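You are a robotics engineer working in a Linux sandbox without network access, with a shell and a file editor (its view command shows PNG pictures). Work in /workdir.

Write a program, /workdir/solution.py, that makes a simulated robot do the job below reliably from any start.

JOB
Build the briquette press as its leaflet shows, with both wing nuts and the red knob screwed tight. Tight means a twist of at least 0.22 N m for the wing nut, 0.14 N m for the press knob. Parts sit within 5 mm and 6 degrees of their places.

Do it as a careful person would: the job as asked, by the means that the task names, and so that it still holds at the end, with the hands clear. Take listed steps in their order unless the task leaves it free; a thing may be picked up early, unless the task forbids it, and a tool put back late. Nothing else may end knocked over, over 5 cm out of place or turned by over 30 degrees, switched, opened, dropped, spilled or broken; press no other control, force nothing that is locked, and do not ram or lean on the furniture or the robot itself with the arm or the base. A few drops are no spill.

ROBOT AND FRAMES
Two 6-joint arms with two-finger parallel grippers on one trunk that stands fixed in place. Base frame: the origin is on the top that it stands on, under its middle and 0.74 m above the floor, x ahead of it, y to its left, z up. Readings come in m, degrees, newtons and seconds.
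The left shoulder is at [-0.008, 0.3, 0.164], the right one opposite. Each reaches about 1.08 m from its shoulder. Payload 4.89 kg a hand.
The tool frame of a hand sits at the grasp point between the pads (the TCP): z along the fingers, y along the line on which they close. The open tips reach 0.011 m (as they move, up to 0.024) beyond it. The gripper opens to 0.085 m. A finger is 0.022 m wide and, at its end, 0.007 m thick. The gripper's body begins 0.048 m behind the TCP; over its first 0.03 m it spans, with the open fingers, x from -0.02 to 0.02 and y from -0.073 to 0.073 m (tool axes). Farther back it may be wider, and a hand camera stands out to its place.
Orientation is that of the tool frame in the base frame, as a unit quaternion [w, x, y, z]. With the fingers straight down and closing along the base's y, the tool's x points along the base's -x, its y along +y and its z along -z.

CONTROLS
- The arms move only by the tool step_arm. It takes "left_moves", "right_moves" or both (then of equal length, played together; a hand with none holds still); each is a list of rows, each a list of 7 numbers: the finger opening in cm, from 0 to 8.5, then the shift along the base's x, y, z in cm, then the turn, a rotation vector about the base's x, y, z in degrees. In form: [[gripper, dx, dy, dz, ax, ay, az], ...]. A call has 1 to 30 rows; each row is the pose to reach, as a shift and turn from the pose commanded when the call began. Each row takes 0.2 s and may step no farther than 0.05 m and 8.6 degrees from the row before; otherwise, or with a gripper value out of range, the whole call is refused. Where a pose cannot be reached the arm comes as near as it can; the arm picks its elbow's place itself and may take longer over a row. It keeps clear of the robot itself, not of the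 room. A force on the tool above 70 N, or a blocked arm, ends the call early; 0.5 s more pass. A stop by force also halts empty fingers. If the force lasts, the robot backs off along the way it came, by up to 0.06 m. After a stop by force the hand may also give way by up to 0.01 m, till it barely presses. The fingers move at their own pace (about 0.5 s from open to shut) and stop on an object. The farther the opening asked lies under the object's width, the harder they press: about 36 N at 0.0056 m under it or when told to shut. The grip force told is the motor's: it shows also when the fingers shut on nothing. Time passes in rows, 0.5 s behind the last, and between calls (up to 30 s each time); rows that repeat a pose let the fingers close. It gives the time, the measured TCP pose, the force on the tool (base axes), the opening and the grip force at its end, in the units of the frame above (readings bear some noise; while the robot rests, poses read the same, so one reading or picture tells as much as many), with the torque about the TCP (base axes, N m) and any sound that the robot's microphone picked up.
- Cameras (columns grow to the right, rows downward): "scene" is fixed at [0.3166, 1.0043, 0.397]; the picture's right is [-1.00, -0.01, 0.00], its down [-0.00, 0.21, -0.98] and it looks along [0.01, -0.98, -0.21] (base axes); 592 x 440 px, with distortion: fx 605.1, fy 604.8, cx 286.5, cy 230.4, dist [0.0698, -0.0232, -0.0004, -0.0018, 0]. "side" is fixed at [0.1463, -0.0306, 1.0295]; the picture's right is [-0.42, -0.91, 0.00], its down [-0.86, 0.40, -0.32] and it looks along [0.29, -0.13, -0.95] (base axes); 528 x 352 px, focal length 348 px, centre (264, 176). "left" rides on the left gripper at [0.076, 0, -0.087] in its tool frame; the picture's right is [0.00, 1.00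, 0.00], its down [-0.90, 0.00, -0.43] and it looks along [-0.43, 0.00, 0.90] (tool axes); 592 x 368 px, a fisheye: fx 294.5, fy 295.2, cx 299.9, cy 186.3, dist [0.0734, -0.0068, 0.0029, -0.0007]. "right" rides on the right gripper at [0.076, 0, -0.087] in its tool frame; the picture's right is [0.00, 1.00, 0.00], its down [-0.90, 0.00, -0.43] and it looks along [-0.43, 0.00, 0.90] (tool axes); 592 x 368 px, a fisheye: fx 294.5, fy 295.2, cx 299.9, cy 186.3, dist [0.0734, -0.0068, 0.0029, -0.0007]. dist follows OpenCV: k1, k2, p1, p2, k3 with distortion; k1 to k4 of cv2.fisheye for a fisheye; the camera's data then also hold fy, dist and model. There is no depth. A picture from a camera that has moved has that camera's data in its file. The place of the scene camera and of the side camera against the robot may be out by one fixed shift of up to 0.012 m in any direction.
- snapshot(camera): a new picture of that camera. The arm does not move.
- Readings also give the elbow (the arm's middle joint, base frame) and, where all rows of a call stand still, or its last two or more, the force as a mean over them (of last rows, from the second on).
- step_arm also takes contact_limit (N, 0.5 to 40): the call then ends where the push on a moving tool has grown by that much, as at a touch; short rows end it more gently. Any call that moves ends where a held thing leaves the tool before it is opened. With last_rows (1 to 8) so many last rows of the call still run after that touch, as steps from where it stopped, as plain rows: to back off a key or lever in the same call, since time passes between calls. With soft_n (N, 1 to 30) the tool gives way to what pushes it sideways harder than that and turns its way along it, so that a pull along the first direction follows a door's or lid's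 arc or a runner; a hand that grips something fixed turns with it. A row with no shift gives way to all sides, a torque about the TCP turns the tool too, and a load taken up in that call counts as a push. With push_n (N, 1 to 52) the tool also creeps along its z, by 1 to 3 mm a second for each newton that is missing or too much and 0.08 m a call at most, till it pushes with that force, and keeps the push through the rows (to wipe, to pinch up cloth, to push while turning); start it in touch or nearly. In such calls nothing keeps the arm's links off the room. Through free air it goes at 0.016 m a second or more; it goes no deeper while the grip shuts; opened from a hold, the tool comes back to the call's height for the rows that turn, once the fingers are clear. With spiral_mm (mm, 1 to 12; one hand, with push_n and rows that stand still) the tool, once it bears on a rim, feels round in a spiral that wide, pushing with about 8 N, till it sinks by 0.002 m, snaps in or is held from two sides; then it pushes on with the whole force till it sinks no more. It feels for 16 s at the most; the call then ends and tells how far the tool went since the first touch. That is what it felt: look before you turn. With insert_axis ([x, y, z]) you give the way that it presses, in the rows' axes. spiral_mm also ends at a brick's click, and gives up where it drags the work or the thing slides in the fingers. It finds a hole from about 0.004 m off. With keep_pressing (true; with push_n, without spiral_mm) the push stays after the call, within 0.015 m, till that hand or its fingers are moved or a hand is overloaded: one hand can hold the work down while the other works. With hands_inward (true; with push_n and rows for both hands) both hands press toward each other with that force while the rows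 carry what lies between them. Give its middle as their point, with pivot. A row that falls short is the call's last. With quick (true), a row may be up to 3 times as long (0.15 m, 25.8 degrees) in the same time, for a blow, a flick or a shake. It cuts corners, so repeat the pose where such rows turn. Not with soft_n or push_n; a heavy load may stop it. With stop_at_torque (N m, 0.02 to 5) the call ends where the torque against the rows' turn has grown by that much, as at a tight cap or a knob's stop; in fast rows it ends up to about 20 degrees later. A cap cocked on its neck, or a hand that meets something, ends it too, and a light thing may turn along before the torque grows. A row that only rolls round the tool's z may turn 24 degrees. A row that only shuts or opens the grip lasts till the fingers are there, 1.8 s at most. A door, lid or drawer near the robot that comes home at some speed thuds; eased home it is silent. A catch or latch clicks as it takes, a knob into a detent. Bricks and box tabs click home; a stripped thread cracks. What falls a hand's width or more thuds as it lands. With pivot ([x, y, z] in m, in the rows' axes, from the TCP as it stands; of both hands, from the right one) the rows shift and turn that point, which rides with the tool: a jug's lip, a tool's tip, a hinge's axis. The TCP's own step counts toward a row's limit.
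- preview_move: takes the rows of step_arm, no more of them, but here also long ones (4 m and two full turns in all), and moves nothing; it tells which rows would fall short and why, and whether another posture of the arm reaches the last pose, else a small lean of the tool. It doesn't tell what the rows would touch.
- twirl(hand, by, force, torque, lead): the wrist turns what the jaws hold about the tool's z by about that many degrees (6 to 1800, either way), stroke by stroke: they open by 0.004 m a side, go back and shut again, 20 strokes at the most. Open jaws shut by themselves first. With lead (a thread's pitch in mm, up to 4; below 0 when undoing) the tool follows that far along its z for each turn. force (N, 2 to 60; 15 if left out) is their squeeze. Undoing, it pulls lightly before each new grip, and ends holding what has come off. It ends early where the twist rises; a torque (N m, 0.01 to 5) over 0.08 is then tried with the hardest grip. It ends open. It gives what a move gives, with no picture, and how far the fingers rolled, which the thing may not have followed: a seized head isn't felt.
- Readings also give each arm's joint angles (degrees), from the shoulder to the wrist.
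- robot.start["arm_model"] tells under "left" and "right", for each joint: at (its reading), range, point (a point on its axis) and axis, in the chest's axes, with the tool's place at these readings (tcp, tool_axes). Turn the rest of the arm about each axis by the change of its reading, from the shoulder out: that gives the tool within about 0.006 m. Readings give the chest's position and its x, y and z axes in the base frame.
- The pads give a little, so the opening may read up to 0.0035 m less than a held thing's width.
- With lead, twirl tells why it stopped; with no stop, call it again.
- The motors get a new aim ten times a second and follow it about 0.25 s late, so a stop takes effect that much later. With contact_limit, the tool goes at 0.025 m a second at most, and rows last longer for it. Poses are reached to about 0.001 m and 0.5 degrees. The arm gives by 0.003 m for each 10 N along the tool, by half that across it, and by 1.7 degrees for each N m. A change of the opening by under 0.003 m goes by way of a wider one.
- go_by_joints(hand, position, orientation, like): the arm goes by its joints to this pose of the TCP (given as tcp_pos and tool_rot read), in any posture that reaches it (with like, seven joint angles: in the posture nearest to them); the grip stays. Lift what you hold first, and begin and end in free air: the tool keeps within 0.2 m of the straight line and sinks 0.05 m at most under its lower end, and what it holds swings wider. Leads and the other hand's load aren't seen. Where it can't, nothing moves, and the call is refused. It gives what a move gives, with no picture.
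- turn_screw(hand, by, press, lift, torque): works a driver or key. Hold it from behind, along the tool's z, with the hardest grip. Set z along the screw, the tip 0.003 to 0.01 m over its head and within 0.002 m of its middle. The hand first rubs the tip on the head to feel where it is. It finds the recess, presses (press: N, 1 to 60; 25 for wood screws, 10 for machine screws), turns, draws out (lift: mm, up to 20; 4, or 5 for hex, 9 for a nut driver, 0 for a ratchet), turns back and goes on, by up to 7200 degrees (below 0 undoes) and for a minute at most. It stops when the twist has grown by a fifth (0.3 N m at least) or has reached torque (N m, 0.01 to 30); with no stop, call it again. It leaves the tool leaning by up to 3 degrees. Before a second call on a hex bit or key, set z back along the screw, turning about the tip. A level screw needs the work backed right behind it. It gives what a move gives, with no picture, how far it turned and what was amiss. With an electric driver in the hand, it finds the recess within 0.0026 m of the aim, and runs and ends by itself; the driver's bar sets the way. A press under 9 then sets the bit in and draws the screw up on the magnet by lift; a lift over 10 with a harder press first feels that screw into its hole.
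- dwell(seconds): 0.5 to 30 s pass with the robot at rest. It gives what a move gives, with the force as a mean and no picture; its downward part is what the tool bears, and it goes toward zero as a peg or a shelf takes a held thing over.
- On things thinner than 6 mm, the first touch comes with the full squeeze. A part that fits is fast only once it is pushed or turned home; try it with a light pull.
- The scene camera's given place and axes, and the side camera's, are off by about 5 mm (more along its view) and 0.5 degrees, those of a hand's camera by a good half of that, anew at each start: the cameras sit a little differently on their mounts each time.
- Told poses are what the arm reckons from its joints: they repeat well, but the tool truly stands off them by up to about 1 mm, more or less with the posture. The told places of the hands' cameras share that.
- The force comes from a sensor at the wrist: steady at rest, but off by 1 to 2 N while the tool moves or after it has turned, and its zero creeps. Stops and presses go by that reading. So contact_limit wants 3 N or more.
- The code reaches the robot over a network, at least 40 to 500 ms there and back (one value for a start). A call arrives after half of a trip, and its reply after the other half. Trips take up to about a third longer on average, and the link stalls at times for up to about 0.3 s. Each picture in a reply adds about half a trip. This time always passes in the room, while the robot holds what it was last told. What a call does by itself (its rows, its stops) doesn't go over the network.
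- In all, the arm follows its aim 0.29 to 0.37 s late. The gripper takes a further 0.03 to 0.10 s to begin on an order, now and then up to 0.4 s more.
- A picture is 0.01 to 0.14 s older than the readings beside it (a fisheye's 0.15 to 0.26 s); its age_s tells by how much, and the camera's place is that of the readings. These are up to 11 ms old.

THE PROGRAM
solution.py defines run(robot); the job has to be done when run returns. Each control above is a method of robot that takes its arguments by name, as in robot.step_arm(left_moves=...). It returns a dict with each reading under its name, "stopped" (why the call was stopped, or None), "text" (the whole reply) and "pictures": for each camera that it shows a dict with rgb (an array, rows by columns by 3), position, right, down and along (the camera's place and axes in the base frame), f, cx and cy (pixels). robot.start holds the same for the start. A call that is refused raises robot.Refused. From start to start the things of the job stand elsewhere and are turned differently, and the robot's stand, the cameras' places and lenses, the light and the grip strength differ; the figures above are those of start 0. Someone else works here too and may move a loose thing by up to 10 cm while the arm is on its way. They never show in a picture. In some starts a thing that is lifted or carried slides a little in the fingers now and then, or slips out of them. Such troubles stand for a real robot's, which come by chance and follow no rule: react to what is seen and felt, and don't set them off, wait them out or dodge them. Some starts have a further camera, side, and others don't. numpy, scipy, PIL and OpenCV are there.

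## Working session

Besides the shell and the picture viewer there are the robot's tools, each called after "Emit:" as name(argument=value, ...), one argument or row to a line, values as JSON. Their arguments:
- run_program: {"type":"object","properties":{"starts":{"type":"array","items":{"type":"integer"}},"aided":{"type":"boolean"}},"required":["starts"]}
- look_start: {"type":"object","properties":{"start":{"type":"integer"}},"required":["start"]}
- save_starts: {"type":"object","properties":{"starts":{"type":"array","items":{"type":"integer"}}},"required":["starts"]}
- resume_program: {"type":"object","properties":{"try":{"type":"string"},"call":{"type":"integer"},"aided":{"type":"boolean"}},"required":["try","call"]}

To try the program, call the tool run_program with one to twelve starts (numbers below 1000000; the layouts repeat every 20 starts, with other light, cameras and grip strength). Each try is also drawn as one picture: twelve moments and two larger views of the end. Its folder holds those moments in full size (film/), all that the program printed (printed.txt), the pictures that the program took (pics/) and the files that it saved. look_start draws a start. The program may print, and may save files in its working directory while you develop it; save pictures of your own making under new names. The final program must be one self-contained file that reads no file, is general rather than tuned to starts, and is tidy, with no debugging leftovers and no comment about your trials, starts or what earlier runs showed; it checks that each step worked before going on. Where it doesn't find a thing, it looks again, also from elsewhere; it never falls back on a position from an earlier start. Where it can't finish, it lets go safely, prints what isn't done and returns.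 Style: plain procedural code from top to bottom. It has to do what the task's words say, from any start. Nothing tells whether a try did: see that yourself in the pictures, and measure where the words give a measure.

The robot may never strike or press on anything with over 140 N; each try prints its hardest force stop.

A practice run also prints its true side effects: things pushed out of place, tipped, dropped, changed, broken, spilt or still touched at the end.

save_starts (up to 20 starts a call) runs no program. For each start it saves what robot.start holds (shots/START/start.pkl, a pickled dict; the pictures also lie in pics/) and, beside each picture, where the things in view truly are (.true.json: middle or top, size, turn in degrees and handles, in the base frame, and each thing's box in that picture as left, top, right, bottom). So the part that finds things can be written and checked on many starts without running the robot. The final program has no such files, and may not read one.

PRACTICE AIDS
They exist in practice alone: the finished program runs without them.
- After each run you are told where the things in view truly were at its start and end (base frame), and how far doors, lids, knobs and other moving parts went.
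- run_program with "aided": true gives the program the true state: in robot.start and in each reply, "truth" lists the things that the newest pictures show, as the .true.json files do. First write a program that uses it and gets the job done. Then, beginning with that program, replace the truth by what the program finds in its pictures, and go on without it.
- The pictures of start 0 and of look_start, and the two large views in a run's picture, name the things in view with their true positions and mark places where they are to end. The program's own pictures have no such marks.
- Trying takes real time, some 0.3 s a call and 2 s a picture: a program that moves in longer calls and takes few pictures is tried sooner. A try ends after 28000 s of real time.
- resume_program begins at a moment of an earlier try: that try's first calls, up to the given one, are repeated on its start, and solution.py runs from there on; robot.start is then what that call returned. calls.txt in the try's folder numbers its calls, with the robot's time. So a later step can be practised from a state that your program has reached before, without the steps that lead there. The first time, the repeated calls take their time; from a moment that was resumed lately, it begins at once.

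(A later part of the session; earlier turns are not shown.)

```bash
cd /workdir && cat src/4_planning.py && cat t_push.py t_push2.py
```

```text
# ---------------------------------------------------------------- choosing grips

def grip(width, point, depth, floor=2, spin=0, roll=0, drawback=0):
    """A way to grip a part, in mm: its width there, the gripped point, how far the fingertips reach
    past it, the lowest height on the part that they may reach, and the turn of the closing line
    from y. A grip with a drawback of 6 or more only serves to shift the part on the bench."""
    return {"width": width * MM, "frame": shift(*np.multiply(point, MM)) @ turn(z=spin) @ turn(x=roll),
            "depth": depth * MM, "floor": floor * MM, "drawback": drawback, "firm": drawback < 6}


GRIPS = {
    "pin": [grip(10, (0, aside, 85), 14 - abs(aside), 35, spin=90, drawback=1.1 * abs(aside)) for aside in (0, 5, -5)]
    + [grip(10, (0, 0, 55), 14, spin=90, drawback=6)],
    "disc": [grip(36, (0, 0, 8), 4.5, spin=90)],
    "pipe": [grip(41, (0, 0, 58), 14, spin=90)],
    "plate": [grip(58, (0, 0, 5), 11, -8)] + [grip(26, (x, 0, 5), 3.5, 0, spin=90, drawback=6) for x in (32, -32)],
    "nut": [grip(18, (0, 0, 8), 5.5, spin=spin, drawback=abs(spin) / 15) for spin in (0, 15, -15)]
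    + [grip(41.5, (0, 0, 19), 8, spin=90 + spin, drawback=6 + abs(spin) / 18) for spin in (0, 18, -18)]
    + [grip(22.5, (0, 0, 11.5), 8, -99, roll=90, drawback=14)],
    "plunger": [grip(34, (0, 0, 85), 15, 64, spin=90)]
    + [grip(34, (0, 0, z), 12, spin=90, drawback=6) for z in (50, 20)],
    "bar": [grip(36, (0, 0, 13), 10)]
    + [grip(8, apply(turn(z=spin), (aside, 0, 28)), 4.5, 23.5, spin, drawback=6 + (spin % 90 > 0) + abs(aside) / 2)
       for spin, aside in product((90, 75, 105, 0), (0, 4, -4))]
    + [grip(width, (x, 0, 11), 9, -99, roll=roll, drawback=12)
       for (width, roll), x in product(((36, 0), (22, 90), (22, -90)), (66, -66))],
    "knob": [grip(42, (0, 0, 24), 14, spin=90), grip(22, (0, 0, 7), 5, spin=90, drawback=6)],
}
COUNTS = {"knob": 1, "plunger": 3, "bar": 1, "disc": 3, "pipe": 3, "nut": 2, "plate": 1, "pin": 3}
REVERSIBLE = ("pin", "disc", "pipe", "plate")
# The twist in N m to which the threaded parts are tightened.
TWISTS = {"nut": 0.38, "knob": 0.24}
PITCH, THREAD_LENGTH = 0.00125, 0.008
PAD_HALF_WIDTH = 0.011
FINGER_SLACK = 0.011
LEAST_ROOM, AMPLE_ROOM = 0.002, 0.01
MOST_LEAN = 66
# How far the bar's stud can move from the middle of one of the plate's wide holes.
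HOOK_PLAY = 0.018


def alike(kind, pose):
    """The poses in which a part looks the same as in this one."""
    flips = (0, 180) if kind in REVERSIBLE and tilt_of(pose) > 30 else (0,)
    spins = (0, 180)
    if SHAPES[kind]["round"]:
        spins = np.arange(0, 360, 10) + np.degrees(np.arctan2(pose[2, 1], pose[2, 0]))
    return [pose @ turn(z=spin) @ turn_about(SHAPES[kind]["middle"] * UP, [flip, 0, 0])
            for spin, flip in product(spins, flips)]


def grasp_for(kind, way, lean, poses):
    """The tool's pose on a part for a grip, leaning about the line on which the fingers close, with the
    pads as far on as the surface under the part allows in each of its poses. None where that gives no hold."""
    frame = way["frame"] @ turn(y=lean) @ DOWN
    limits = [(frame, way["floor"])]
    for pose in poses:
        placed = pose @ frame
        if abs(placed[2, 1]) > 0.6 or tilt_of(placed @ DOWN) > MOST_LEAN:
            return None
        ground = apply(pose, SHAPES[kind]["skin"])[:, 2].min()
        limits.append((placed, ground + 1.2 * MM + abs(placed[2, 1]) * (way["width"] / 2 + FINGER_SLACK)))
    across = np.arange(-8, 9) * MM
    past = np.full(len(across), way["depth"])
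    for placed, lowest in limits:
        slope, _, upward, height = placed[2]
        if upward < -0.2:
            past = np.minimum(past, (height - lowest + slope * across - PAD_HALF_WIDTH * abs(slope)) / -upward)
    hold = np.minimum(past, PAD_HALF_WIDTH - abs(across))
    best = (hold - 0.2 * abs(across)).argmax()
    enough = 1.5 * MM if SHAPES[kind]["round"] else -MM
    return frame @ shift(across[best], 0, past[best] - tip_length(way["width"])) if hold[best] > enough else None


def ruled_out(hand, tool):
    return any((abs(tool - failed) < [0.2, 0.2, 0.1, 0.02]).all() for failed in hand["no good"])


def roomiest(hand, options, opening, things):
    """Of options that each have a tool pose and a cost, the cheapest once lack of room is counted."""
    best = None
    for option in sorted(options, key=lambda entry: entry["cost"]):
        if best and option["cost"] >= best["cost"]:
            break
        if ruled_out(hand, option["tool"]):
            continue
        room = room_on_way(hand, option["tool"], opening, things)
        cost = option["cost"] + 8 * max(0, 1 - room / AMPLE_ROOM)
        if room > LEAST_ROOM and (not best or cost < best["cost"]):
            best = {**option, "cost": cost}
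    return best


def turning_cost(hand, first, second):
    roll = roll_at(hand, second)
    return abs(roll - roll_at(hand, first)) / 150 + abs(roll) / 300


def new_pick(hand, part, tool, width, cost):
    cost += turning_cost(hand, hand["tool"], tool) + 20 * abs(tool[2, 1]) + tilt_of(tool @ DOWN) / 10
    return {"hand": hand, "part": part, "tool": tool, "width": width, "cost": cost + 2 * hand["parked"]}


def picks(hands, part, things, stance, tilts=(0, MOST_LEAN), firm=False):
    """For each hand, grip and lean that will do to set the part down in this stance with the hand
    between these tilts, the best way to take hold of it, if any."""
    kind, others = part["kind"], without(things, part)
    poses = alike(kind, part["pose"])
    for lean, way in product(range(-180, 180, 10), GRIPS[kind]):
        placed = stance @ way["frame"] @ turn(y=lean)
        if abs(placed[2, 1]) > 0.1 or not tilts[0] <= tilt_of(placed) < tilts[1] or firm > way["firm"]:
            continue
        opening = way["width"] + FINGER_SLACK
        grasps = [(pose, grasp_for(kind, way, lean, [pose, stance])) for pose in poses]
        for hand in hands:
            options = [{**new_pick(hand, part, pose @ grasp, way["width"], way["drawback"]), "grasp": grasp}
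                       for pose, grasp in grasps if grasp is not None]
            pick = roomiest(hand, options, opening, others)
            if pick and gap(hand_at(pick["tool"], opening), [part]) > LEAST_ROOM:
                yield pick


def with_placing(pick, goals, things):
    """The pick, completed by the best of these poses for the part, each given with a cost."""
    hand = pick["hand"]
    options = [{"goal": goal, "tool": goal @ pick["grasp"], "cost": cost} for cost, goal in goals]
    for option in options:
        option["cost"] += (turning_cost(hand, pick["tool"], option["tool"]) + tilt_of(option["tool"] @ DOWN) ** 2 / 600
                           + 10 * norm((option["tool"] - pick["tool"])[:2, 3]))
    placing = roomiest(hand, options, pick["width"] + FINGER_SLACK, without(things, pick["part"]))
    return placing and {**pick, "goal": placing["goal"], "cost": pick["cost"] + placing["cost"]}


def cheapest(plans):
    return min(filter(None, plans), key=lambda plan: plan["cost"], default=None)


def plan_fitting(hands, parts, place, things):
    """The best way to take one of these parts straight to a place on the assembly."""
    kind = parts[0]["kind"]
    goals = [(0, place @ turn(z=spin)) for spin in range(0, 360, 180 if kind in ("plate", "bar") else 10)]
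    for tilts in [(0, 5)] if kind in TWISTS else [(0, 5), (5, 35), (35, MOST_LEAN)]:
        plan = cheapest(with_placing(pick, goals, things) for part in parts
                        for pick in picks(hands, part, things, np.eye(4), tilts, firm=True))
        if plan:
            return plan
    return None


def clearances(part, poses, things):
    """For each pose of the part, how far points on it are from all else, seen from above."""
    points = np.array([apply(pose, part["shape"]["skin"][::5]) for pose in poses])
    others = without(things, part, *of_kind(things, "shelf"))
    nearest = cKDTree(np.vstack([skin_of(thing)[:, :2] for thing in others]))
    return np.min([nearest.query(points[..., :2], distance_upper_bound=0.06)[0],
                   shelf_edge(things) - 0.03 - points[..., 0],
                   distance_to(of_kind(things, "base")[0], points * [1, 1, 0]) - 0.03], axis=0)


def free_places(hands, part, stance, things):
    """Poses, each with a cost, in which the part could rest on bare bench with room around it."""
    poses = [shift(*spot) @ turn(z=yaw) @ stance
             for spot, yaw in product(AREA[48:-40:8, 64:-56:8].reshape(-1, 2), range(0, 360, 30))
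             if min(norm(spot - hand["root"][:2]) for hand in hands) > 0.28]
    rooms = clearances(part, poses, things).min(axis=1)
    enough = min(0.022, rooms.max() / 2)
    places = [(100 * max(0, 0.05 - room), pose) for room, pose in zip(rooms, poses) if room > enough]
    return sorted(places, key=lambda place: place[0] + 10 * norm((place[1] - part["pose"])[:2, 3]))[:500]


def can_go_on(hands, part, pose, stances, things):
    """Whether the part, once in this pose, could be turned into one of these stances or, given none, be fitted."""
    there, others = {**part, "pose": pose}, without(things, part)
    if not stances:
        return any(picks(hands, there, others, np.eye(4), (0, 5), firm=True))
    return any(any(picks(hands, there, others, stance, (35, 45))) for stance in stances)


def plan_shifting(hands, parts, things):
    """The best way to put one of these parts down in a free place: upright, or else so that it can be righted."""
    kind = parts[0]["kind"]
    stances = [resting(kind, *way) for way in STANCES[kind]]
    for index, part in product(range(kind == "pin", len(stances)), parts):
        if index and tilt_of(part["pose"]) < 20:
            continue
        best_first = sorted(picks(hands, part, things, stances[index]), key=lambda pick: pick["cost"])
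        places = free_places(hands, part, stances[index], things) if best_first else []
        places = list(islice((place for place in places if can_go_on(hands, part, place[1], stances[:index], things)),
                             20 if index else 120))
        plan = cheapest(islice(filter(None, (with_placing(pick, places, things) for pick in best_first)), 4))
        if plan:
            return plan
    return None


def plan_clearing(hands, parts, things):
    """The best way to take away a loose neighbour that keeps the fingers from one of these parts."""
    pairs = product(parts, without(loose(things, *COUNTS), *parts))
    for part, neighbour in sorted(pairs, key=lambda pair: gap(pair[0], pair[1:], 0.06)):
        if gap(part, [neighbour], 0.06) < 0.06 and plan_shifting(hands, [part], without(things, neighbour)):
            plan = plan_shifting(hands, [neighbour], things)
            if plan:
                return plan
    return None


def ways_out(part, things):
    """Free shifts along the bench that give a hemmed-in part more room, the best first."""
    axis, others = part["pose"][:3, 2], without(things, part)
    tightest, ways = min(gap(part, others), 0) - 0.002, []
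    for angle in np.degrees(np.arctan2(axis[1], axis[0])) + np.arange(0, 360, 15):
        steps = np.arange(0, 0.125, 0.01)[:, None] * turn(z=angle)[:3, 0]
        poses = [shift(*step) @ part["pose"] for step in steps]
        free = np.cumprod([gap({**part, "pose": pose}, others) > tightest and pose[1, 3] > -0.46 for pose in poses])
        rooms = np.minimum(clearances(part, poses, things), 0.04).mean(axis=1)
        rolls_away = SHAPES[part["kind"]]["round"] and abs(np.cross(axis, steps[1])[2]) > 0.003
        gains = free * (rooms - rooms[0] - 0.05 * norm(steps, axis=1)) * (0.2 if rolls_away else 1)
        ways.append((gains.max(), steps[gains.argmax()]))
    return [way for gain, way in sorted(ways, key=lambda entry: -entry[0]) if gain > 0]


def crests_of(part):
    """Points along the top of a part."""
    skin = skin_of(part)
    neighbours = cKDTree(skin[:, :2]).query_ball_point(skin[:, :2], 0.012)
    crests = skin[[point[2] > skin[near, 2].max() - MM for point, near in zip(skin, neighbours)]]
    return crests[np.unique((crests[:, :2] / 0.015).round(), axis=0, return_index=True)[1]]


def presses_on(hand, part, things):
    """The ways in which the shut fingertips have room to press on top of a part."""
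    tools = [turn(z=yaw) @ turn(y=lean) @ shift(-PAD_HALF_WIDTH * np.sign(lean), 0, tip_length(0)) @ DOWN
             for yaw, lean in product(range(0, 360, 30), (0, 20, -20, 40, -40))]
    return [new_pick(hand, part, shift(*crest) @ tool, 0, 200 * norm((crest - middle_of(part))[:2]))
            for crest, tool in product(crests_of(part), tools)
            if crest[0] < shelf_edge(things) and room_at(hand, shift(*crest) @ tool, 0, things) > LEAST_ROOM]


def plan_dragging(hands, parts, things):
    """The best way to draw one of these parts towards free bench, with the shut fingertips pressed on top of it."""
    for part in parts:
        others = without(things, part)
        presses = [presses_on(hand, part, others) for hand in hands]
        for way in ways_out(part, things)[:6]:
            swept = [{**thing, "pose": shift(*-share * way) @ thing["pose"]}
                     for thing in others for share in np.linspace(0, 1, 4)]
            plans = []
            for hand, options in zip(hands, presses):
                options = [option for option in options if posture(hand, shift(*way) @ option["tool"])["reaches"]
                           and not ruled_out(hand, shift(*way) @ option["tool"])]
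                plans.append(roomiest(hand, options, 0, swept))
            plan = cheapest(plans)
            if plan:
                return {**plan, "grasp": inv(part["pose"]) @ plan["tool"], "goal": shift(*way) @ part["pose"]}
    return None


def has_room_along(pick, poses, things):
    """Whether the hand can take the part that it holds through these poses."""
    hand, corners = pick["hand"], [pose @ pick["grasp"] for pose in poses]
    between = (tool for start, end in zip(corners, corners[1:]) for tool in glide(hand, start, end, 0.01))
    return all(gap({**pick["part"], "pose": tool @ inv(pick["grasp"])}, things) > LEAST_ROOM
               and room_at(hand, tool, pick["width"], things) > LEAST_ROOM for tool in chain(corners, between))


def hooking_ways(bar, things):
    """Poses that take the plate, held by one end, down before the shelf, swing its farthest wide
    hole in over the bar's stud, lower it there, draw the bar out and lift the plate off again."""
    stud, others, hole = bar["pose"][:2, 3], without(things, bar), shift(-BORES[2] * MM)
    for along, back, side in product(sorted(np.arange(-4, 5) * 0.025, key=abs), (0.056, 0.048, 0.04), (1, -1)):
        way = np.array([shelf_edge(things) - back - stud[0], along])
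        gaps = [gap({**bar, "pose": shift(*share * way) @ bar["pose"]}, others, LEAST_ROOM)
                for share in np.linspace(0, 1 - HOOK_PLAY / max(norm(way), HOOK_PLAY), 6)]
        swing = np.degrees(np.arcsin(np.clip(-way[0] / ((BORES[2] - POSTS[0]) * MM), 0, 1)))
        outside = shift(*stud + way) @ turn(z=side * 90) @ hole
        inside = shift(*stud) @ turn(z=side * (90 - swing)) @ hole
        if min(gaps) == gaps[0] and way[0] < -2 * HOOK_PLAY:
            yield [shift(z=height) @ pose for height, pose in ((0.1, outside), (0.038, outside), (0.038, inside),
                                                               (0.024, inside), (0.024, outside), (0.1, outside))]


def plan_hooking(hands, parts, things):
    """A way to fetch the bar from under the shelf with the plate, which is then put back."""
    for bar, plate in product(of_kind(parts, "bar"), loose(things, "plate")):
        holds = []
        for hand, spin in product(hands, (0, 180)):
            grasp = grasp_for("plate", grip(58, (POSTS[0], 0, 5), 11, -8, spin), 0, [plate["pose"]])
            options = [{**new_pick(hand, plate, pose @ grasp, 0.058, spin / 180), "grasp": grasp, "goal": pose}
                       for pose in alike("plate", plate["pose"])[:2] if grasp is not None]
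            holds.append(roomiest(hand, options, 0.058 + FINGER_SLACK, without(things, plate)))
        holds = sorted(filter(None, holds), key=lambda hold: hold["cost"])
        for poses, hold in product(hooking_ways(bar, things), holds):
            if has_room_along(hold, poses, without(things, bar, plate)):
                return {**hold, "hooking": poses}
    return None


def plan_laying_out(hands, parts, things):
    plans = (planner(hands, parts, things) for planner in (plan_shifting, plan_clearing, plan_hooking, plan_dragging))
    return next(filter(None, plans), None)
from t_plan import *
def state(s,fitted=9):
    W=world(s)
    for _ in range(fitted):
        seat=next_seat(W);p=loose(W,seat['kind'])[0];p['pose']=place_of(seat,W);p['seat']=seat
    return W
def slide(part,point,way):
    c=inv(part['pose'])@[*point,1]
    for _ in range(40):
        r=(part['pose']@c)[:2]-part['pose'][:2,3];k=.047**2;v=way[:2]/40
        w=(r[0]*v[1]-r[1]*v[0])/(k+r@r);u=v-w*np.array([-r[1],r[0]])
        part['pose']=shift(*u)@turn_about(part['pose'][:3,3],np.degrees(w)*UP)@part['pose']
def steps_of(W,steps=6):
    hand=new_hands(R);hand[0]['parked']=True;t0=time.process_time();e=shelf_edge(W);bar=loose(W,'bar')[0];seat=SEATS[-2]
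    at=lambda:'(%.0f %.0f %.0f)'%((bar['pose'][0,3]-e)*1000,bar['pose'][1,3]*1000,yaw_of(bar['pose'])%180-90);o=[at()]
    for k in range(steps):
        p=plan_for(hand,seat,[bar],W+[new_thing(x["kind"],place_of(x,W)) for x in open_seats(W) if x["entry"]<seat["entry"]])
        if p and tilt_of(p['tool']@DOWN)<5:o.append('OK');break
        p=plan_laying_out(hand,[bar],W)
        if not p:o.append('STUCK');break
        part=p['part'];tip=lambda T:apply(T,[0,0,tip_length(0)])
        if 'hooking' in p:
            w=apply(p['hooking'][4],[.064,0,0])[:2]-bar['pose'][:2,3];bar['pose']=shift(*w*(1-.018/norm(w)))@bar['pose']
        elif p['width']:part['pose']=p['goal']
        else:slide(part,tip(p['tool']),(p['goal']-part['pose'])[:3,3])
        use(p);o.append(f'{"hooking" if "hooking" in p else part["kind"] if part is not bar else "shift%.0f"%(p["width"]*1000) if p["width"] else "drag"} {desc(p).split()[0]}{at() if "hooking" in p or not p["width"] else ""}')
    else:o.append('LOOP')
    return 'cpu %.0f '%(time.process_time()-t0)+'|'.join(o)
def case(seed):
    r=np.random.default_rng(seed);s=seed%20;W=state(s if s!=15 else 17);bar=loose(W,'bar')[0];P=bar['pose']
    while True:
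        a=r.uniform(-1.57,1.57);bar['pose']=shift(*r.uniform(.055,.1)*np.array([np.cos(a),np.sin(a)]))@P
        if gap(bar,without(W,bar))>.004:return W
if __name__=='__main__':
    for seed in eval(sys.argv[1]):print(seed,steps_of(case(seed)),flush=True)
from t_push import *
import dev,collections
for seed in eval(sys.argv[1]):
    W=case(seed);hand=new_hands(R);hand[0]['parked']=True;bar=loose(W,'bar');o=[]
    for f in eval(sys.argv[2]):
        t0=time.process_time();p=f(hand,bar,W);o.append(f'{f.__name__} {bool(p)} {time.process_time()-t0:.0f}s')
    print(seed,((bar[0]['pose'][:2,3]-[shelf_edge(W),0])*1000).round(),round(yaw_of(bar[0]['pose'])%180-90),*o,flush=True)
```

```bash
cd /workdir && cat src/1_geometry.py src/3_room.py
```

```text
"""Builds the briquette press in the order of its leaflet.

The hand cameras find the parts by colour and outline. Each part is looked at again before it
is gripped, while it is held over its place, and after it has been let go.
Poses are 4 x 4 matrices in the base frame. Lengths are in metres and angles in degrees;
the shape tables alone are in millimetres.
"""
from itertools import chain, islice, product

import cv2
import numpy as np
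from numpy.linalg import inv, norm
from scipy.ndimage import maximum_filter1d
from scipy.spatial import cKDTree
from scipy.spatial.transform import Rotation

MM = 0.001
UP = np.array([0.0, 0.0, 1.0])


# ---------------------------------------------------------------- poses

def shift(x=0.0, y=0.0, z=0.0):
    pose = np.eye(4)
    pose[:3, 3] = x, y, z
    return pose


def turn(x=0.0, y=0.0, z=0.0):
    """The turn by a rotation vector."""
    pose = np.eye(4)
    pose[:3, :3] = cv2.Rodrigues(np.radians([x, y, z]).astype(float))[0]
    return pose


def turn_about(point, vector):
    return shift(*point) @ turn(*vector) @ shift(*-np.asarray(point))


def turn_between(first, second):
    """The rotation vector that takes the first pose to the second."""
    return Rotation.from_matrix(second[:3, :3] @ first[:3, :3].T).as_rotvec(degrees=True)


def apply(pose, points):
    return np.asarray(points) @ pose[:3, :3].T + pose[:3, 3]


def wrap(angle):
    return (angle + 180) % 360 - 180


def lean_of(direction):
    """The rotation vector that takes the vertical to this direction."""
    axis = np.cross(UP, direction)
    return axis / max(norm(axis), 1e-9) * np.degrees(np.arctan2(norm(axis), direction[2]))


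def tilt_of(pose):
    return np.degrees(np.arccos(np.clip(pose[2, 2], -1, 1)))


def yaw_of(pose):
    """The turn about the vertical that is left when the pose's lean is taken out."""
    level = turn(*-lean_of(pose[:3, 2])) @ pose
    return np.degrees(np.arctan2(level[1, 0], level[0, 0]))


# ---------------------------------------------------------------- solids

def circle(centre, radius, spacing):
    """Points on a level circle, and its tangents there."""
    angles = np.linspace(0, 2 * np.pi, max(12, int(2 * np.pi * radius / spacing)), endpoint=False)
    outward = np.c_[np.cos(angles), np.sin(angles), 0 * angles]
    return centre + radius * outward, np.cross(UP, outward)


def segment(start, end, spacing):
    """Points inside a straight edge, and its tangents there."""
    along = np.subtract(end, start)
    count = max(2, int(norm(along) / spacing))
    shares = (np.arange(count)[:, None] + 1) / (count + 1)
    return start + shares * along, np.tile(along / norm(along), (count, 1))


def cylinder(radius, bottom, top, x=0, rims=(True, True)):
    """An upright cylinder; rims tells whether its lower and upper rim show as edges."""
    radius, bottom, top, x = radius * MM, bottom * MM, top * MM, x * MM
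    levels = np.linspace(bottom, top, 2 + int((top - bottom) / 0.008))
    return {"radius": radius, "x": x, "axis": 2, "span": (bottom, top),
            "planes": np.array([[0, 0, -1, -bottom], [0, 0, 1, top]]),
            "edges": [circle([x, 0, z], radius, 0.003) for z, shows in zip((bottom, top), rims) if shows],
            "skin": np.vstack([circle([x, 0, z], radius, 0.008)[0] for z in levels])}


def prism(corners, half_width, y=0):
    """A convex outline in x and z, drawn out along y."""
    corners = np.array(corners) * MM
    span = (y - half_width) * MM, (y + half_width) * MM
    planes, edges, skin = [[0, -1, 0, -span[0]], [0, 1, 0, span[1]]], [], []
    for first, second in zip(corners, np.roll(corners, -1, axis=0)):
        normal = np.array([second[1] - first[1], first[0] - second[0]]) / norm(second - first)
        normal *= np.sign(normal @ (first - corners.mean(axis=0)))
        planes.append([normal[0], 0, normal[1], normal @ first])
        edges.append(segment([first[0], span[0], first[1]], [first[0], span[1], first[1]], 0.004))
        edges += [segment([first[0], side, first[1]], [second[0], side, second[1]], 0.005) for side in span]
        skin += [[x, side, z]
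                 for x, z in np.linspace(first, second, 1 + int(norm(second - first) / 0.007), endpoint=False)
                 for side in np.linspace(*span, 2 + min(int(half_width / 4), 10))]
    return {"axis": 1, "span": span, "planes": np.array(planes), "edges": edges, "skin": np.array(skin)}


def box(half_length, half_width, bottom, top, x=0, y=0):
    left, right = x - half_length, x + half_length
    return prism([(left, bottom), (right, bottom), (right, top), (left, top)], half_width, y)


def mirrored(corners, half_width):
    return [prism([(side * x, z) for x, z in corners], half_width) for side in (1, -1)]


def distance_to_solids(solids, points):
    """Signed distance of points, given in the solids' own frame."""
    nearest = np.full(points.shape[:-1], np.inf)
    for solid in solids:
        if "radius" in solid:
            across = np.hypot(points[..., 0] - solid["x"], points[..., 1]) - solid["radius"]
        else:
            across = (points @ solid["planes"][2:, :3].T - solid["planes"][2:, 3]).max(axis=-1)
        coordinate = points[..., solid["axis"]]
        along = np.maximum(solid["span"][0] - coordinate, coordinate - solid["span"][1])
        outside = np.hypot(np.maximum(across, 0), np.maximum(along, 0))
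        nearest = np.minimum(nearest, outside + np.minimum(np.maximum(across, along), 0))
    return nearest


def blocks_sight(solid, points, eye):
    """Which of the lines from the points to the eye pass through the solid."""
    graze = 0.0003
    rays = eye - points
    rates = rays @ solid["planes"][:, :3].T + 1e-12
    crossings = (solid["planes"][:, 3] - graze - points @ solid["planes"][:, :3].T) / rates
    enter = np.where(rates < 0, crossings, 0).max(axis=1, initial=0)
    leave = np.where(rates > 0, crossings, 1).min(axis=1, initial=1)
    if "radius" in solid:
        offsets = points[:, :2] - [solid["x"], 0]
        squares = (rays[:, :2] ** 2).sum(axis=1) + 1e-12
        closest = -(offsets * rays[:, :2]).sum(axis=1) / squares
        excess = ((offsets ** 2).sum(axis=1) - (solid["radius"] - graze) ** 2) / squares
        half_chord = np.sqrt(np.maximum(closest ** 2 - excess, 0))
        enter, leave = np.maximum(enter, closest - half_chord), np.minimum(leave, closest + half_chord)
    return enter < leave


def beside_holes(holes, points):
    beside = np.ones(points.shape[:-1], bool)
    for x, radius, _, dark in holes:
        if not dark:
            beside &= np.hypot(points[..., 0] - x * MM, points[..., 1]) > radius * MM
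    return beside


def is_inside(form, points):
    return (distance_to_solids(form["solids"], points) < 0) & beside_holes(form["holes"], points)


def shape(solids, colour=None, holes=()):
    """Solids with what is needed to see and avoid them. A hole is (x, radius, z, dark inside)."""
    skin = np.vstack([solid["skin"] for solid in solids])
    low, high = skin.min(axis=0), skin.max(axis=0)
    form = {"solids": solids, "colour": colour, "holes": holes, "skin": skin[beside_holes(holes, skin)],
            "round": all("radius" in solid for solid in solids),
            "middle": (low + high) / 2, "reach": norm(high - low) / 2}
    if colour:
        axes = [np.linspace(a + 1.5 * MM, b - 1.5 * MM, 9) for a, b in zip(low, high)]
        grid = np.stack(np.meshgrid(*axes), axis=-1).reshape(-1, 3)
        form["core"] = grid[is_inside(form, grid)]
    return form


# Each shape stands on its origin, with its length along x.
BORES = (-64, 0, 64)
POSTS = (-114, 114)
SLOTS = (-44, 0, 44)
WING = [(7.5, 3.3), (15.8, 6.4), (21, 15.5), (20.8, 23.5), (17.2, 26.1), (11.8, 24.3), (7.2, 13)]
LEAFLET = [(4, 68), (220, 68), (220, 350), (150, 350)]
SHAPES = {
    "base": shape([box(135, 42, 0, 24)] + [cylinder(9, 24, 89, x) for x in POSTS]
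                  + [cylinder(3.9, 89, 108, x) for x in POSTS], "green", [(x, 5.5, 24, True) for x in BORES]),
    "pin": shape([cylinder(5, 4, 96, rims=(True, False)), cylinder(3, 0, 100, rims=(False, True))], "grey"),
    "disc": shape([cylinder(17.9, 1.6, 13.7), cylinder(16, 0, 14.4, rims=(False, False)),
                   cylinder(16.1, 16, 16.2, rims=(False, True))], "white", [(0, 5.6, z, True) for z in (0, 14.4)]),
    "pipe": shape([cylinder(20.5, 0, 75, rims=(True, False))], "grey", [(0, 18.6, z, True) for z in (0, 75)]),
    "plate": shape([box(132, 29, 0, 10)], "blue",
                   [(x, 21.7, 10, False) for x in BORES] + [(x, 5, 10, False) for x in POSTS]),
    "nut": shape([cylinder(9, 0, 13.8)] + mirrored(WING, 2.4), "brass", [(0, 4.1, z, True) for z in (0, 13.8)]),
    "plunger": shape([cylinder(17, 0, 100), cylinder(6, 100, 108, rims=(True, False)),
                      cylinder(3.5, 108, 112, rims=(False, False))], "beech", [(0, 5.6, 0, True)]),
    "bar": shape([box(88, 18, 0, 22), cylinder(3.9, 22, 31)], "mahogany"),
    "knob": shape([cylinder(11, 0, 18), cylinder(21, 18, 30), cylinder(15, 30, 35.5, rims=(False, False)),
                   cylinder(8, 35.5, 39, rims=(False, False))], "red", [(0, 4.1, 0, True)]),
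    "rack": shape([box(65, 22, 0, 35)], "pine"),
    "rest": shape([box(92, 7, 0, 12)] + [box(6, 38, 0, 12, x) for x in (-92, 92)]),
    "shelf": shape([box(110, 800, 54, 68, x=110), {**prism(LEAFLET, 800), "edges": []}]),
}
SHELF_UNDERSIDE = SHAPES["shelf"]["skin"][:, 2].min()
# The rolls and spins in which a part can rest. Each but the first can be turned into an earlier one in one grip.
STANCES = {"pin": [(0, 0), (90, 0)], "disc": [(0, 0), (90, 0)], "pipe": [(0, 0), (90, 0)], "plate": [(0, 0)],
           "nut": [(0, 0), (90, 0), (117, 0), (180, 0)], "plunger": [(0, 0), (90, 0)],
           "bar": [(0, 0), (90, 90), (90, 0), (180, 0), (149, 0)], "knob": [(0, 0), (90, 0), (180, 0)]}
# The leaflet's steps: the part, its places along the base, the heights of its foot where it is
# seated and where it first meets the assembly (all in mm), and the loose part that it goes onto.
STEPS = [("pin", BORES, 4, 24, None), ("disc", BORES, 24, 104, "pin"), ("pipe", BORES, 24, 104, None),
         ("plate", (0,), 89, 108, None), ("nut", POSTS, 99, 108, None), ("plunger", BORES, 40, 104, "pin"),
         ("bar", (0,), 140, 152, "plunger"), ("knob", (0,), 162, 171, "bar")]
SEATS = [{"kind": kind, "pose": shift(x * MM, 0, foot * MM), "entry": entry * MM, "onto": onto}
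         for kind, places, foot, entry, onto in STEPS for x in places]


def distance_to(thing, points):
    return distance_to_solids(thing["shape"]["solids"], apply(inv(thing["pose"]), points))


def middle_of(thing):
    return apply(thing["pose"], thing["shape"]["middle"])


def top_of(thing):
    return apply(thing["pose"], 2 * thing["shape"]["middle"])


def skin_of(thing):
    return apply(thing["pose"], thing["shape"]["skin"])


def new_thing(kind, pose):
    return {"kind": kind, "shape": SHAPES[kind], "pose": pose, "seat": None}


def resting(kind, roll, spin):
    """The pose of a part that rests on the bench, spun about its own axis and then rolled about x."""
    pose = turn(x=roll) @ turn(z=spin) @ shift(z=-SHAPES[kind]["middle"][2])
    return shift(z=-apply(pose, SHAPES[kind]["skin"])[:, 2].min()) @ pose


def move_all(things, motion):
    for thing in things:
        thing["pose"] = motion @ thing["pose"]


def of_kind(things, kind):
    return [thing for thing in things if thing["kind"] == kind]


def without(things, *left_out):
    return [thing for thing in things if not any(thing is other for other in left_out)]


def loose(things, *kinds):
    """The parts of these kinds that are not yet fitted."""
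    return [thing for thing in things if thing["kind"] in kinds and not thing["seat"]]


def shelf_edge(things):
    return of_kind(things, "shelf")[0]["pose"][0, 3]


# ---------------------------------------------------------------- the hand's own shape

DOWN = turn(y=180)
HAND_FRAME = DOWN @ turn(z=90)
HAND_SHAPES = {}
FINGER_SOLIDS = 8


def tip_length(opening):
    """How far the fingertips reach beyond the TCP: they swing forward as they close."""
    return np.sqrt(0.057 ** 2 - (opening / 2 - 0.0052) ** 2) - 0.0323


def hand_at(tool, opening):
    """The gripper and its camera, as a thing."""
    span = round(opening / MM)
    if span not in HAND_SHAPES:
        pad, tip = span / 2, -tip_length(span * MM) / MM
        HAND_SHAPES[span] = shape(
            mirrored([(pad, tip), (pad + 7.5, tip), (pad + 7.5, tip + 38), (pad, tip + 38)], 11)
            + mirrored([(pad + 7, tip + 8), (pad + 14, tip + 18), (pad + 17, tip + 40), (pad + 7, tip + 40)], 8)
            + mirrored([(pad + 1, tip + 39), (pad + 14, tip + 37), (pad + 31, tip + 45), (pad / 5 + 64, 70),
                        (pad / 5 + 62, 92), (7, 80)], 14)
            + mirrored([(pad + 1, tip + 41), (pad + 13, tip + 38), (pad + 15, tip + 48), (20, 80), (7, 76)], 19.5)
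            + [box(30, 20, 48, 78), cylinder(44, 76, 150), box(25, 32, 78, 125, y=72)])
    return {"kind": "hand", "shape": HAND_SHAPES[span], "pose": tool @ HAND_FRAME}


# ---------------------------------------------------------------- room to move

UPPER_ARM, FOREARM, WRIST_LINK, TOOL_LENGTH = 0.425, 0.392, 0.1, 0.242
MOST_ROLL = 170
TRUNK = np.array([[0, 0, 0.04, 0.065], [0, 0.04, 0.12, 0.05], [0, -0.04, 0.12, 0.05]])
CRUISING_HEIGHT, LOWEST_CRUISE = 0.245, 0.15
CARRYING_ROOM = 0.012
# How far a part may slide down in the fingers without leaving them.
SLIDE = 0.03


def posture(hand, tool):
    """How the arm stands for this tool pose: whether it reaches it, its wrist's roll, and its
    links before and behind the elbow as balls (x, y, z, radius)."""
    root, offset = hand["root"], hand["offset"]
    wrist = apply(tool, [0, 0, -TOOL_LENGTH])
    x, y, _ = wrist - root
    heading = np.arctan2(y, x) - np.arcsin(np.clip(offset / np.hypot(x, y), -1, 1))
    ahead = np.array([np.cos(heading), np.sin(heading), 0])
    aside = np.cross(UP, ahead)
    outward = np.cross(tool[:3, 2], aside)
    outward /= norm(outward) + 1e-9
    bend = wrist - WRIST_LINK * outward
    out, high = (bend - root) @ ahead, (bend - root)[2]
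    span = np.clip(np.hypot(out, high), 0.135, 0.8)
    pitch = np.arctan2(high, out) + np.arccos((UPPER_ARM ** 2 + span ** 2 - FOREARM ** 2) / (2 * UPPER_ARM * span))
    elbow = root + UPPER_ARM * (np.cos(pitch) * ahead + np.sin(pitch) * UP)
    aside *= offset
    near_links = [(root - 0.15 * UP, root, 0.075), (root, root + 1.15 * aside, 0.066),
                  (root + aside, elbow + aside, 0.046)]
    far_links = [(elbow, bend - aside, 0.04), (bend - 1.2 * aside, bend, 0.05),
                 (bend - 0.02 * outward, wrist, 0.05), (wrist, wrist + 0.06 * tool[:3, 2], 0.042)]
    near, far = [np.vstack([np.linspace([*start, radius], [*end, radius], 2 + int(norm(end - start) / 0.03))
                            for start, end, radius in links]) for links in (near_links, far_links)]
    roll = np.degrees(np.arctan2(np.cross(outward, tool[:3, 0]) @ tool[:3, 2], -outward @ tool[:3, 0]))
    folded = (norm(far[:, :3] - root, axis=1) - far[:, 3]).min() < 0.105
    reaches = out > 0.06 and not folded and span < 0.8 and abs(roll) < MOST_ROLL
    return {"reaches": reaches, "roll": roll, "near": near, "far": far}


def roll_at(hand, tool):
    return posture(hand, tool)["roll"]


def gap(mover, things, most=0.03):
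    """The least distance between one thing and the others, counted up to most."""
    middle, reach = middle_of(mover), mover["shape"]["reach"] + most
    for thing in things:
        if thing["kind"] == "shelf":
            most = min(most, distance_to(thing, skin_of(mover)).min())
        elif norm(middle_of(thing) - middle) < reach + thing["shape"]["reach"]:
            skin = skin_of(thing)
            most = distance_to(mover, skin[norm(skin - middle, axis=1) < reach]).min(initial=most)
    return most


def gap_to_links(thing, balls):
    return (distance_to(thing, balls[:, :3]) - balls[:, 3]).min() - 0.01


def room_at(hand, tool, opening, things, load=None):
    """The room left around the arm, the hand and what it holds; below zero where they collide."""
    arm = posture(hand, tool)
    if not arm["reaches"]:
        return -1
    movers = [hand_at(tool, opening)]
    if load:
        movers += [{**load["part"], "pose": shift(z=-drop) @ tool @ inv(load["grasp"])}
                   for drop in (0, SLIDE - CARRYING_ROOM)]
    behind_pads = np.vstack([solid["skin"] for solid in movers[0]["shape"]["solids"][4:]])
    gaps = [apply(movers[0]["pose"], behind_pads)[:, 2].min(), (arm["far"][:, 2] - arm["far"][:, 3]).min() - 0.04]
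    gaps += [skin_of(mover)[:, 2].min() + 0.005 for mover in movers[2:]]
    body = hand["body"]
    gaps += [min(gap(mover, things), gap_to_links(mover, np.vstack([arm["near"], body]))) for mover in movers]
    gaps.append((norm(arm["far"][:, None, :3] - body[:, :3], axis=2) - arm["far"][:, 3:] - body[:, 3]).min() - 0.01)
    lowest_link = gaps[1] + 0.01
    return min(gaps + [gap_to_links(thing, arm["far"]) for thing in things
                       if middle_of(thing)[2] + thing["shape"]["reach"] > lowest_link])


def raised_to(tool, height):
    return shift(z=max(0, height - tool[2, 3])) @ tool


def overhead(hand, tool):
    """The pose over this one at cruising height, or as high as the arm reaches there."""
    poses = [raised_to(tool, height) for height in np.linspace(CRUISING_HEIGHT, LOWEST_CRUISE, 10)]
    return max(poses, key=lambda pose: posture(hand, pose)["reaches"])


def backed_off(tool, distance=0.045):
    return tool @ shift(z=-distance)


def room_on_way(hand, tool, opening, things):
    """The least room on the way to a tool pose: down from above, and at last along the fingers."""
    room = np.inf
    for pose in (tool, backed_off(tool, 0.02), backed_off(tool), shift(z=0.035) @ backed_off(tool)):
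        room = min(room, room_at(hand, pose, opening, things))
        if room < 0:
            return room
    return room if posture(hand, raised_to(backed_off(tool), LOWEST_CRUISE))["reaches"] else -1


def glide(hand, start, end, stride=0.04, swing=8.0):
    """Poses on the straight way between two tool poses, turning the way that the wrist can."""
    leans = [lean_of(-pose[:3, 2]) for pose in (start, end)]
    yaw = yaw_of(start @ DOWN)
    change = wrap(yaw_of(end @ DOWN) - yaw)
    change += 360 * round((roll_at(hand, end) - roll_at(hand, start) - change) / 360)
    count = 1 + int(max(norm(end[:3, 3] - start[:3, 3]) / stride, (abs(change) + norm(leans[1] - leans[0])) / swing))
    return [shift(*start[:3, 3] + share * (end[:3, 3] - start[:3, 3]))
            @ turn(*leans[0] + share * (leans[1] - leans[0])) @ turn(z=yaw + share * change) @ DOWN
            for share in np.arange(1, count + 1) / count]


def route(hand, goal, things):
    """The corners of a way for a load that rises once, and no sooner or higher than it must."""
    start = hand["tool"]
    lowest = min(start[2, 3] + SLIDE, goal[2, 3])
    ends = [shift(z=lowest - pose[2, 3]) @ pose for pose in (start, goal)]
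    track = ends[:1] + glide(hand, *ends, stride=0.02)
    heights = []
    for tool in track:
        rooms = {}
        for height in np.arange(lowest, lowest + 0.3, 0.015):
            rooms[height] = room_at(hand, raised_to(tool, height), hand["width"], things, hand["load"])
            if rooms[height] > CARRYING_ROOM:
                break
        heights.append(max(rooms, key=lambda height: rooms[height] - 0.02 * height))
    heights = maximum_filter1d(heights, 3)
    highest_ahead = np.maximum.accumulate(np.maximum(heights, goal[2, 3])[::-1])[::-1]
    heights = np.minimum(np.maximum.accumulate(heights), highest_ahead)
    bends = [0, *np.flatnonzero(abs(np.diff(heights, 2)) > MM) + 1, -1]
    return [raised_to(track[index], heights[index]) for index in bends] + [goal]
```

```bash
cd /workdir && cat src/5_moving.py
```

```text
# ---------------------------------------------------------------- moving

WIDE_OPEN = 0.085
# How far each arm swings aside while the other works.
PARKING_SWING = {"left": 40, "right": -150}


class Mishap(Exception):
    """A step did not work out; the text tells what was seen or felt."""


class Impasse(Mishap):
    """A step could not even be begun."""


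def note(hand, reply):
    side = hand["side"]
    w, x, y, z = reply[f"{side}_tool_rot"]
    hand["tool"] = shift(*reply[f"{side}_tcp_pos"])
    hand["tool"][:3, :3] = Rotation.from_quat([x, y, z, w]).as_matrix()
    hand["width"] = np.clip(reply[f"{side}_width"], 0, WIDE_OPEN)
    hand["twist"] = reply[f"{side}_wrist_torque"][2]


def new_hands(robot):
    """The left and the right hand, each knowing the trunk and the other arm's parking place."""
    hands = []
    for side in ("left", "right"):
        model = robot.start["arm_model"][side]
        joints = np.add(model["point"], robot.start["chest position"])
        hands.append({"robot": robot, "side": side, "root": joints[0],
                      "offset": (joints[5] - joints[0]) @ model["axis"][1],
                      "opening": WIDE_OPEN, "mount": np.eye(4), "load": None, "parked": False, "no good": []})
    for hand, other in (hands, hands[::-1]):
        arm = posture(other, parking_way(other)[-1])
        hand.update(other=other, body=np.vstack([TRUNK, arm["near"], arm["far"]]) + [0, 0, 0, 0.005])
        note(hand, robot.start)
    return hands


def parking_way(hand):
    """Poses from high before the arm's root round to its parking place."""
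    ahead = shift(*hand["root"] + [0.48, 0, 0.26]) @ DOWN
    swing = PARKING_SWING[hand["side"]]
    return [turn_about(hand["root"], angle * UP) @ ahead for angle in np.linspace(0, swing, 1 + abs(swing) // 20)]


def rows_for(hand, poses):
    return [[100 * hand["opening"], *100 * (pose[:3, 3] - hand["tool"][:3, 3]), *turn_between(hand["tool"], pose)]
            for pose in poses]


def run_rows(hand, rows, **options):
    """Runs rows of step_arm and tells why they were stopped, if they were."""
    try:
        reply = hand["robot"].step_arm(**{f"{hand['side']}_moves": np.array(rows).tolist()}, **options)
    except hand["robot"].Refused as refusal:
        raise Mishap(f"a move was refused ({refusal})") from None
    note(hand, reply)
    if hand["load"] and hand["opening"] == 0 and hand["width"] < hand["load"]["width"] - 0.005:
        raise Mishap("it left the fingers")
    return reply["stopped"]


def poses_through(hand, corners, stride, swing=8.0):
    starts = [hand["tool"], *corners]
    return [pose for start, end in zip(starts, corners) for pose in glide(hand, start, end, stride, swing)]


def in_reach(hand, tool):
    """Whether the arm can follow the way to this tool pose, coming down from above."""
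    corners = [overhead(hand, hand["tool"]), overhead(hand, backed_off(tool)), backed_off(tool), tool]
    rows = np.array(rows_for(hand, poses_through(hand, corners, 0.2, 30)))
    for before, vector in zip(rows[:, 4:], rows[1:, 4:]):
        if norm(vector - before) > 180:
            vector *= 1 - 360 / norm(vector)
    return "every row is in reach" in hand["robot"].preview_move(**{f"{hand['side']}_moves": rows.tolist()})


def move(hand, *corners, stride=0.04):
    """Goes through the corners by straight lines and comes to rest at the last."""
    poses = poses_through(hand, corners, stride) + [corners[-1]]
    while poses:
        turned = [norm(turn_between(hand["tool"], pose)) for pose in poses[:30]]
        count = next((index for index, angle in enumerate(turned) if index and angle > 170), 30)
        stopped = run_rows(hand, rows_for(hand, poses[:count]))
        if stopped:
            raise Mishap(stopped)
        poses = poses[count:]
    if not np.allclose(hand["tool"][:3, 3], corners[-1][:3, 3], atol=0.008):
        hand["no good"].append(corners[-1])
        raise Mishap("the arm fell short")


def travel(hand, goal, things):
    """Goes to a tool pose: low and slowly with a load, and else high over everything."""
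    if hand["load"]:
        move(hand, *route(hand, goal, things), stride=0.03)
    else:
        move(hand, overhead(hand, hand["tool"]), overhead(hand, goal), goal, stride=0.045)


def park(hand, things):
    if not hand["parked"]:
        travel(hand, parking_way(hand)[0], things)
        move(hand, *parking_way(hand)[1:], stride=0.045)
        hand["parked"] = True


def call_in(hand, things):
    """Makes this hand the one that works."""
    park(hand["other"], things)
    if hand["parked"]:
        move(hand, *parking_way(hand)[::-1], stride=0.045)
        hand["parked"] = False


def feel_down(hand, *corners, force=7):
    """Lowers the tool gently through the corners and tells how far above the last it came to a halt."""
    poses = poses_through(hand, corners, 0.0049)
    while poses and not run_rows(hand, rows_for(hand, poses[:30]), contact_limit=force):
        poses = poses[30:]
    return hand["tool"][2, 3] - corners[-1][2, 3]


def set_fingers(hand, opening):
    hand["opening"] = min(opening, WIDE_OPEN)
    run_rows(hand, rows_for(hand, [hand["tool"]]))


def look(hand):
    picture = hand["robot"].snapshot(camera=hand["side"])["pictures"][hand["side"]]
    view = make_view(picture, hand["mount"], hand_at(hand["tool"], hand["width"]), hand.get("bench"))
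    hand.setdefault("bench", view["bench"])
    return view


# ---------------------------------------------------------------- looking round

# Where the hand looks over the bench from: x, y, z, yaw and tilt.
OUTLOOKS = [(0.38, -0.3, 0.25, -70, 10), (0.38, -0.34, 0.25, 0, 20), (0.46, -0.36, 0.25, 10, 0),
            (0.38, -0.34, 0.25, 85, 10), (0.38, -0.13, 0.26, 125, 10), (0.36, 0.04, 0.25, 75, 10),
            (0.3, 0.06, 0.25, 10, 15), (0.46, 0.09, 0.25, -10, 0), (0.38, 0.05, 0.25, -70, 10),
            (0.42, -0.13, 0.27, 0, 0)]


def look_from(hand, outlooks, things):
    hand["opening"] = WIDE_OPEN
    views = []
    for x, y, z, yaw, tilt in outlooks:
        travel(hand, shift(x, y, z) @ turn(z=yaw) @ turn(y=tilt) @ DOWN, things)
        views.append(look(hand))
    return views


def outlooks_over(hand, point, rolls=(-120, 0, 120)):
    """Outlooks on a point from all round, one for each roll of the wrist, where the camera swings clear."""
    spots, body = AREA[66:167:4, ::4].reshape(-1, 2), hand["body"]
    spots = spots[(norm(spots[:, None] - body[:, :2], axis=2) - body[:, 3]).min(axis=1) > 0.125]
    spots = spots[abs(norm(spots - hand["root"][:2], axis=1) - 0.56) < 0.23]
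    outlooks = []
    for roll in rolls:
        aim = point - 0.04 * turn(z=roll - roll_at(hand, shift(*point) @ DOWN))[:3, 0]
        x, y = spots[norm(spots - aim[:2], axis=1).argmin()]
        outlooks.append((x, y, 0.25, roll - roll_at(hand, shift(x, y) @ DOWN), 0))
    return outlooks


def close_outlooks(hand, point, things):
    """Outlooks on a point from four sides or, if it is under the shelf, at a slant from before it."""
    if point[0] < shelf_edge(things):
        return outlooks_over(hand, point, (140, 50, -50, -140))
    places = np.clip(point[1], -0.2, -0.05) + np.linspace(-0.14, 0.14, 4)
    return [(0.42, y, 0.25, np.clip(200 * (point[1] - y), -30, 30), -30) for y in places]


def assembly(things):
    """The base and what has been fitted to it."""
    return of_kind(things, "base") + [thing for thing in things if thing["seat"]]


def open_seats(things):
    return without(SEATS, *[thing["seat"] for thing in things])


def place_of(seat, things):
    return assembly(things)[0]["pose"] @ seat["pose"]


def missing(things):
    """How many parts of each kind are not known to be anywhere."""
    counts = {kind: count - len(of_kind(things, kind)) for kind, count in COUNTS.items()}
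    return {kind: count for kind, count in counts.items() if count}


def find_pins(views, things):
    """Finds the rack, and the missing pins that stand in it."""
    racks = of_kind(things, "rack")
    things[:] = without(things, *racks)
    if not any(pin_down(rack, views, things) and likeness(rack, views, things) > SURE for rack in racks):
        racks = find("rack", 1, views, things) or racks
    things += racks
    for rack, slot in product(racks, SLOTS):
        pin = new_thing("pin", rack["pose"] @ shift(slot * MM, 0, 0.005))
        if "pin" in missing(things) and not overlaps(pin, of_kind(things, "pin")) and pin_down(pin, views, things):
            things.append(pin)


def find_standing(views, things):
    """Adds the parts that are missing from the things and stand on the bench or their holders."""
    for kind, count in missing(things).items():
        if kind == "pin":
            find_pins(views, things)
        else:
            things += find(kind, count, views, things, (0.012, 0) if kind == "plate" else (0,))


def survey(hands):
    """Finds the things on the bench, and how each hand's camera sits on its mount."""
    left, right = hands
    left_views, views = look_from(left, OUTLOOKS[:4:-1], []), []
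    call_in(right, [])
    for higher in (0, 0.04):
        views += look_from(right, np.add(OUTLOOKS, [0, 0, higher, 300 * higher, 0]), [])
        landmarks = [[new_thing(kind, pose)] for kind, height in (("base", 0), ("plate", 0.012))
                     for pose in islice(candidates(kind, views, height, []), 1)]
        for view in views:
            view["camera"] = view["told"]
        fit(landmarks, views, [], reaches=(9, 7, 5, 3, 2, 1.5), camera_play=CAMERA_PLAY)
        things = [thing for thing, in landmarks if likeness(thing, views, []) > LIKELY] + find_shelf(views)
        things += [new_thing("rest", shift(z=-0.012) @ plate["pose"]) for plate in of_kind(things, "plate")]
        find_standing(views, things)
        if of_kind(things, "base") and of_kind(things, "shelf") and not missing(things):
            break
    for kind in ("base", "shelf"):
        if not of_kind(things, kind):
            raise Impasse(f"the {kind} is not in sight")
    marks = [thing for thing in things if thing["shape"]["colour"]]
    fit([[mark] for mark in marks], views, things, reaches=(3, 2, 1.5), camera_play=CAMERA_PLAY)
    fit([[dict(mark) for mark in marks]], left_views, [], reaches=(9, 7, 5, 3, 2, 1.5), camera_play=CAMERA_PLAY)
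    for hand, view in zip(hands, (left_views[0], views[0])):
        hand["mount"] = inv(view["told"]) @ view["camera"]
    return things + [find_clutter(views, things)]


def follow_base(views, things):
    """Brings the assembly to where the views show it; tells whether it is there or else hidden."""
    group = assembly(things)
    base, before = group[0], group[0]["pose"]
    marks = [base] + of_kind(group, "plate") + of_kind(group, "bar")
    in_view = [mark for mark in marks if times_seen(mark, views, things) > 0.2]
    if not in_view:
        return True
    fit([group], views, things, reaches=(5, 3, 2))
    if any(likeness(thing, views, things) > LIKELY for thing in in_view):
        return True
    mark = in_view[-1]
    for pose in islice(candidates(mark["kind"], views, mark["pose"][2, 3], things), 2):
        if pose[:3, 0] @ mark["pose"][:3, 0] < 0:
            pose = pose @ turn(z=180)
        move_all(group, pose @ inv(mark["pose"]))
        move_all(group, best_slide(mark, views, things))
        fit([group], views, things)
        if likeness(mark, views, things) > LIKELY:
            return True
    move_all(group, before @ inv(base["pose"]))
    return False


def follow_swaying(views, things):
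    """Corrects the fitted parts that have play in their seats."""
    for thing in assembly(things):
        if thing["kind"] in ("pin", "plunger", "bar"):
            fit([[thing]], views, things, STANDING if thing["kind"] == "bar" else SWAYING, reaches=(6, 4, 3, 2))


def find_in_seat(seat, views, things, heights=(0,)):
    """The part that shows at one of these heights over a seat, as a list."""
    kind, place, found = seat["kind"], place_of(seat, things), []
    for height, spin in product(heights, range(0, 180, 20) if kind == "nut" else [0]):
        part = new_thing(kind, shift(z=height) @ place @ turn(z=spin))
        fit([[part]], views, things, SWAYING if kind in ("pin", "plunger") else STANDING, (6, 4, 3, 2))
        if norm((part["pose"] - place)[:2, 3]) < 0.005 and likeness(part, views, things) > LIKELY:
            found.append(part)
    return sorted(found, key=lambda part: -likeness(part, views, things, enough_colour=1))[:1]


def forget_moved(views, things):
    """Forgets the loose parts that ought to show in the views and do not."""
    for part in loose(things, *COUNTS):
        close = [view for view in views if norm(middle_of(part) - view["camera"][:3, 3]) < 0.42]
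        if times_seen(part, close, things) > 0.8 and likeness(part, close, things) < UNLIKELY:
            things[:] = without(things, part)


def take_stock(views, things):
    """Corrects the loose parts that the views show, forgets those that are gone and seeks them anew.
    Gives those that turn up elsewhere than in the rack or a seat."""
    follow_base(views, things)
    follow_swaying(views, things)
    for part in loose(things, *COUNTS):
        if times_seen(part, views, things) > 0.8 and not pin_down(part, views, things):
            things[:] = without(things, part)
    if "pin" in missing(things):
        find_pins(views, things)
    for seat in of_kind(open_seats(things), open_seats(things)[0]["kind"]):
        if seat["kind"] in missing(things):
            heights = np.linspace(0, THREAD_LENGTH, 4 if seat["kind"] in TWISTS else 1)
            things += [part for part in find_in_seat(seat, views, things, heights)
                       if not overlaps(part, loose(things, seat["kind"]))]
    known = list(things)
    for kind, count in missing(things).items():
        for _ in range(count):
            things += find_fallen(kind, views, things)
    return without(things, *known)


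def search(hand, things, point):
    """Looks round a point and then, while any part is missing, over the whole bench.
    A part that turns up counts as found once a closer look finds it too."""
    call_in(hand, things)
    views = []
    for outlooks in (outlooks_over(hand, point), OUTLOOKS):
        views += look_from(hand, outlooks, things)
        for part in take_stock(views, things):
            things[:] = without(things, part)
            closer = look_from(hand, close_outlooks(hand, middle_of(part), things), things)
            things += find_fallen(part["kind"], closer, things, middle_of(part), 0.08)
        if not missing(things):
            return
```

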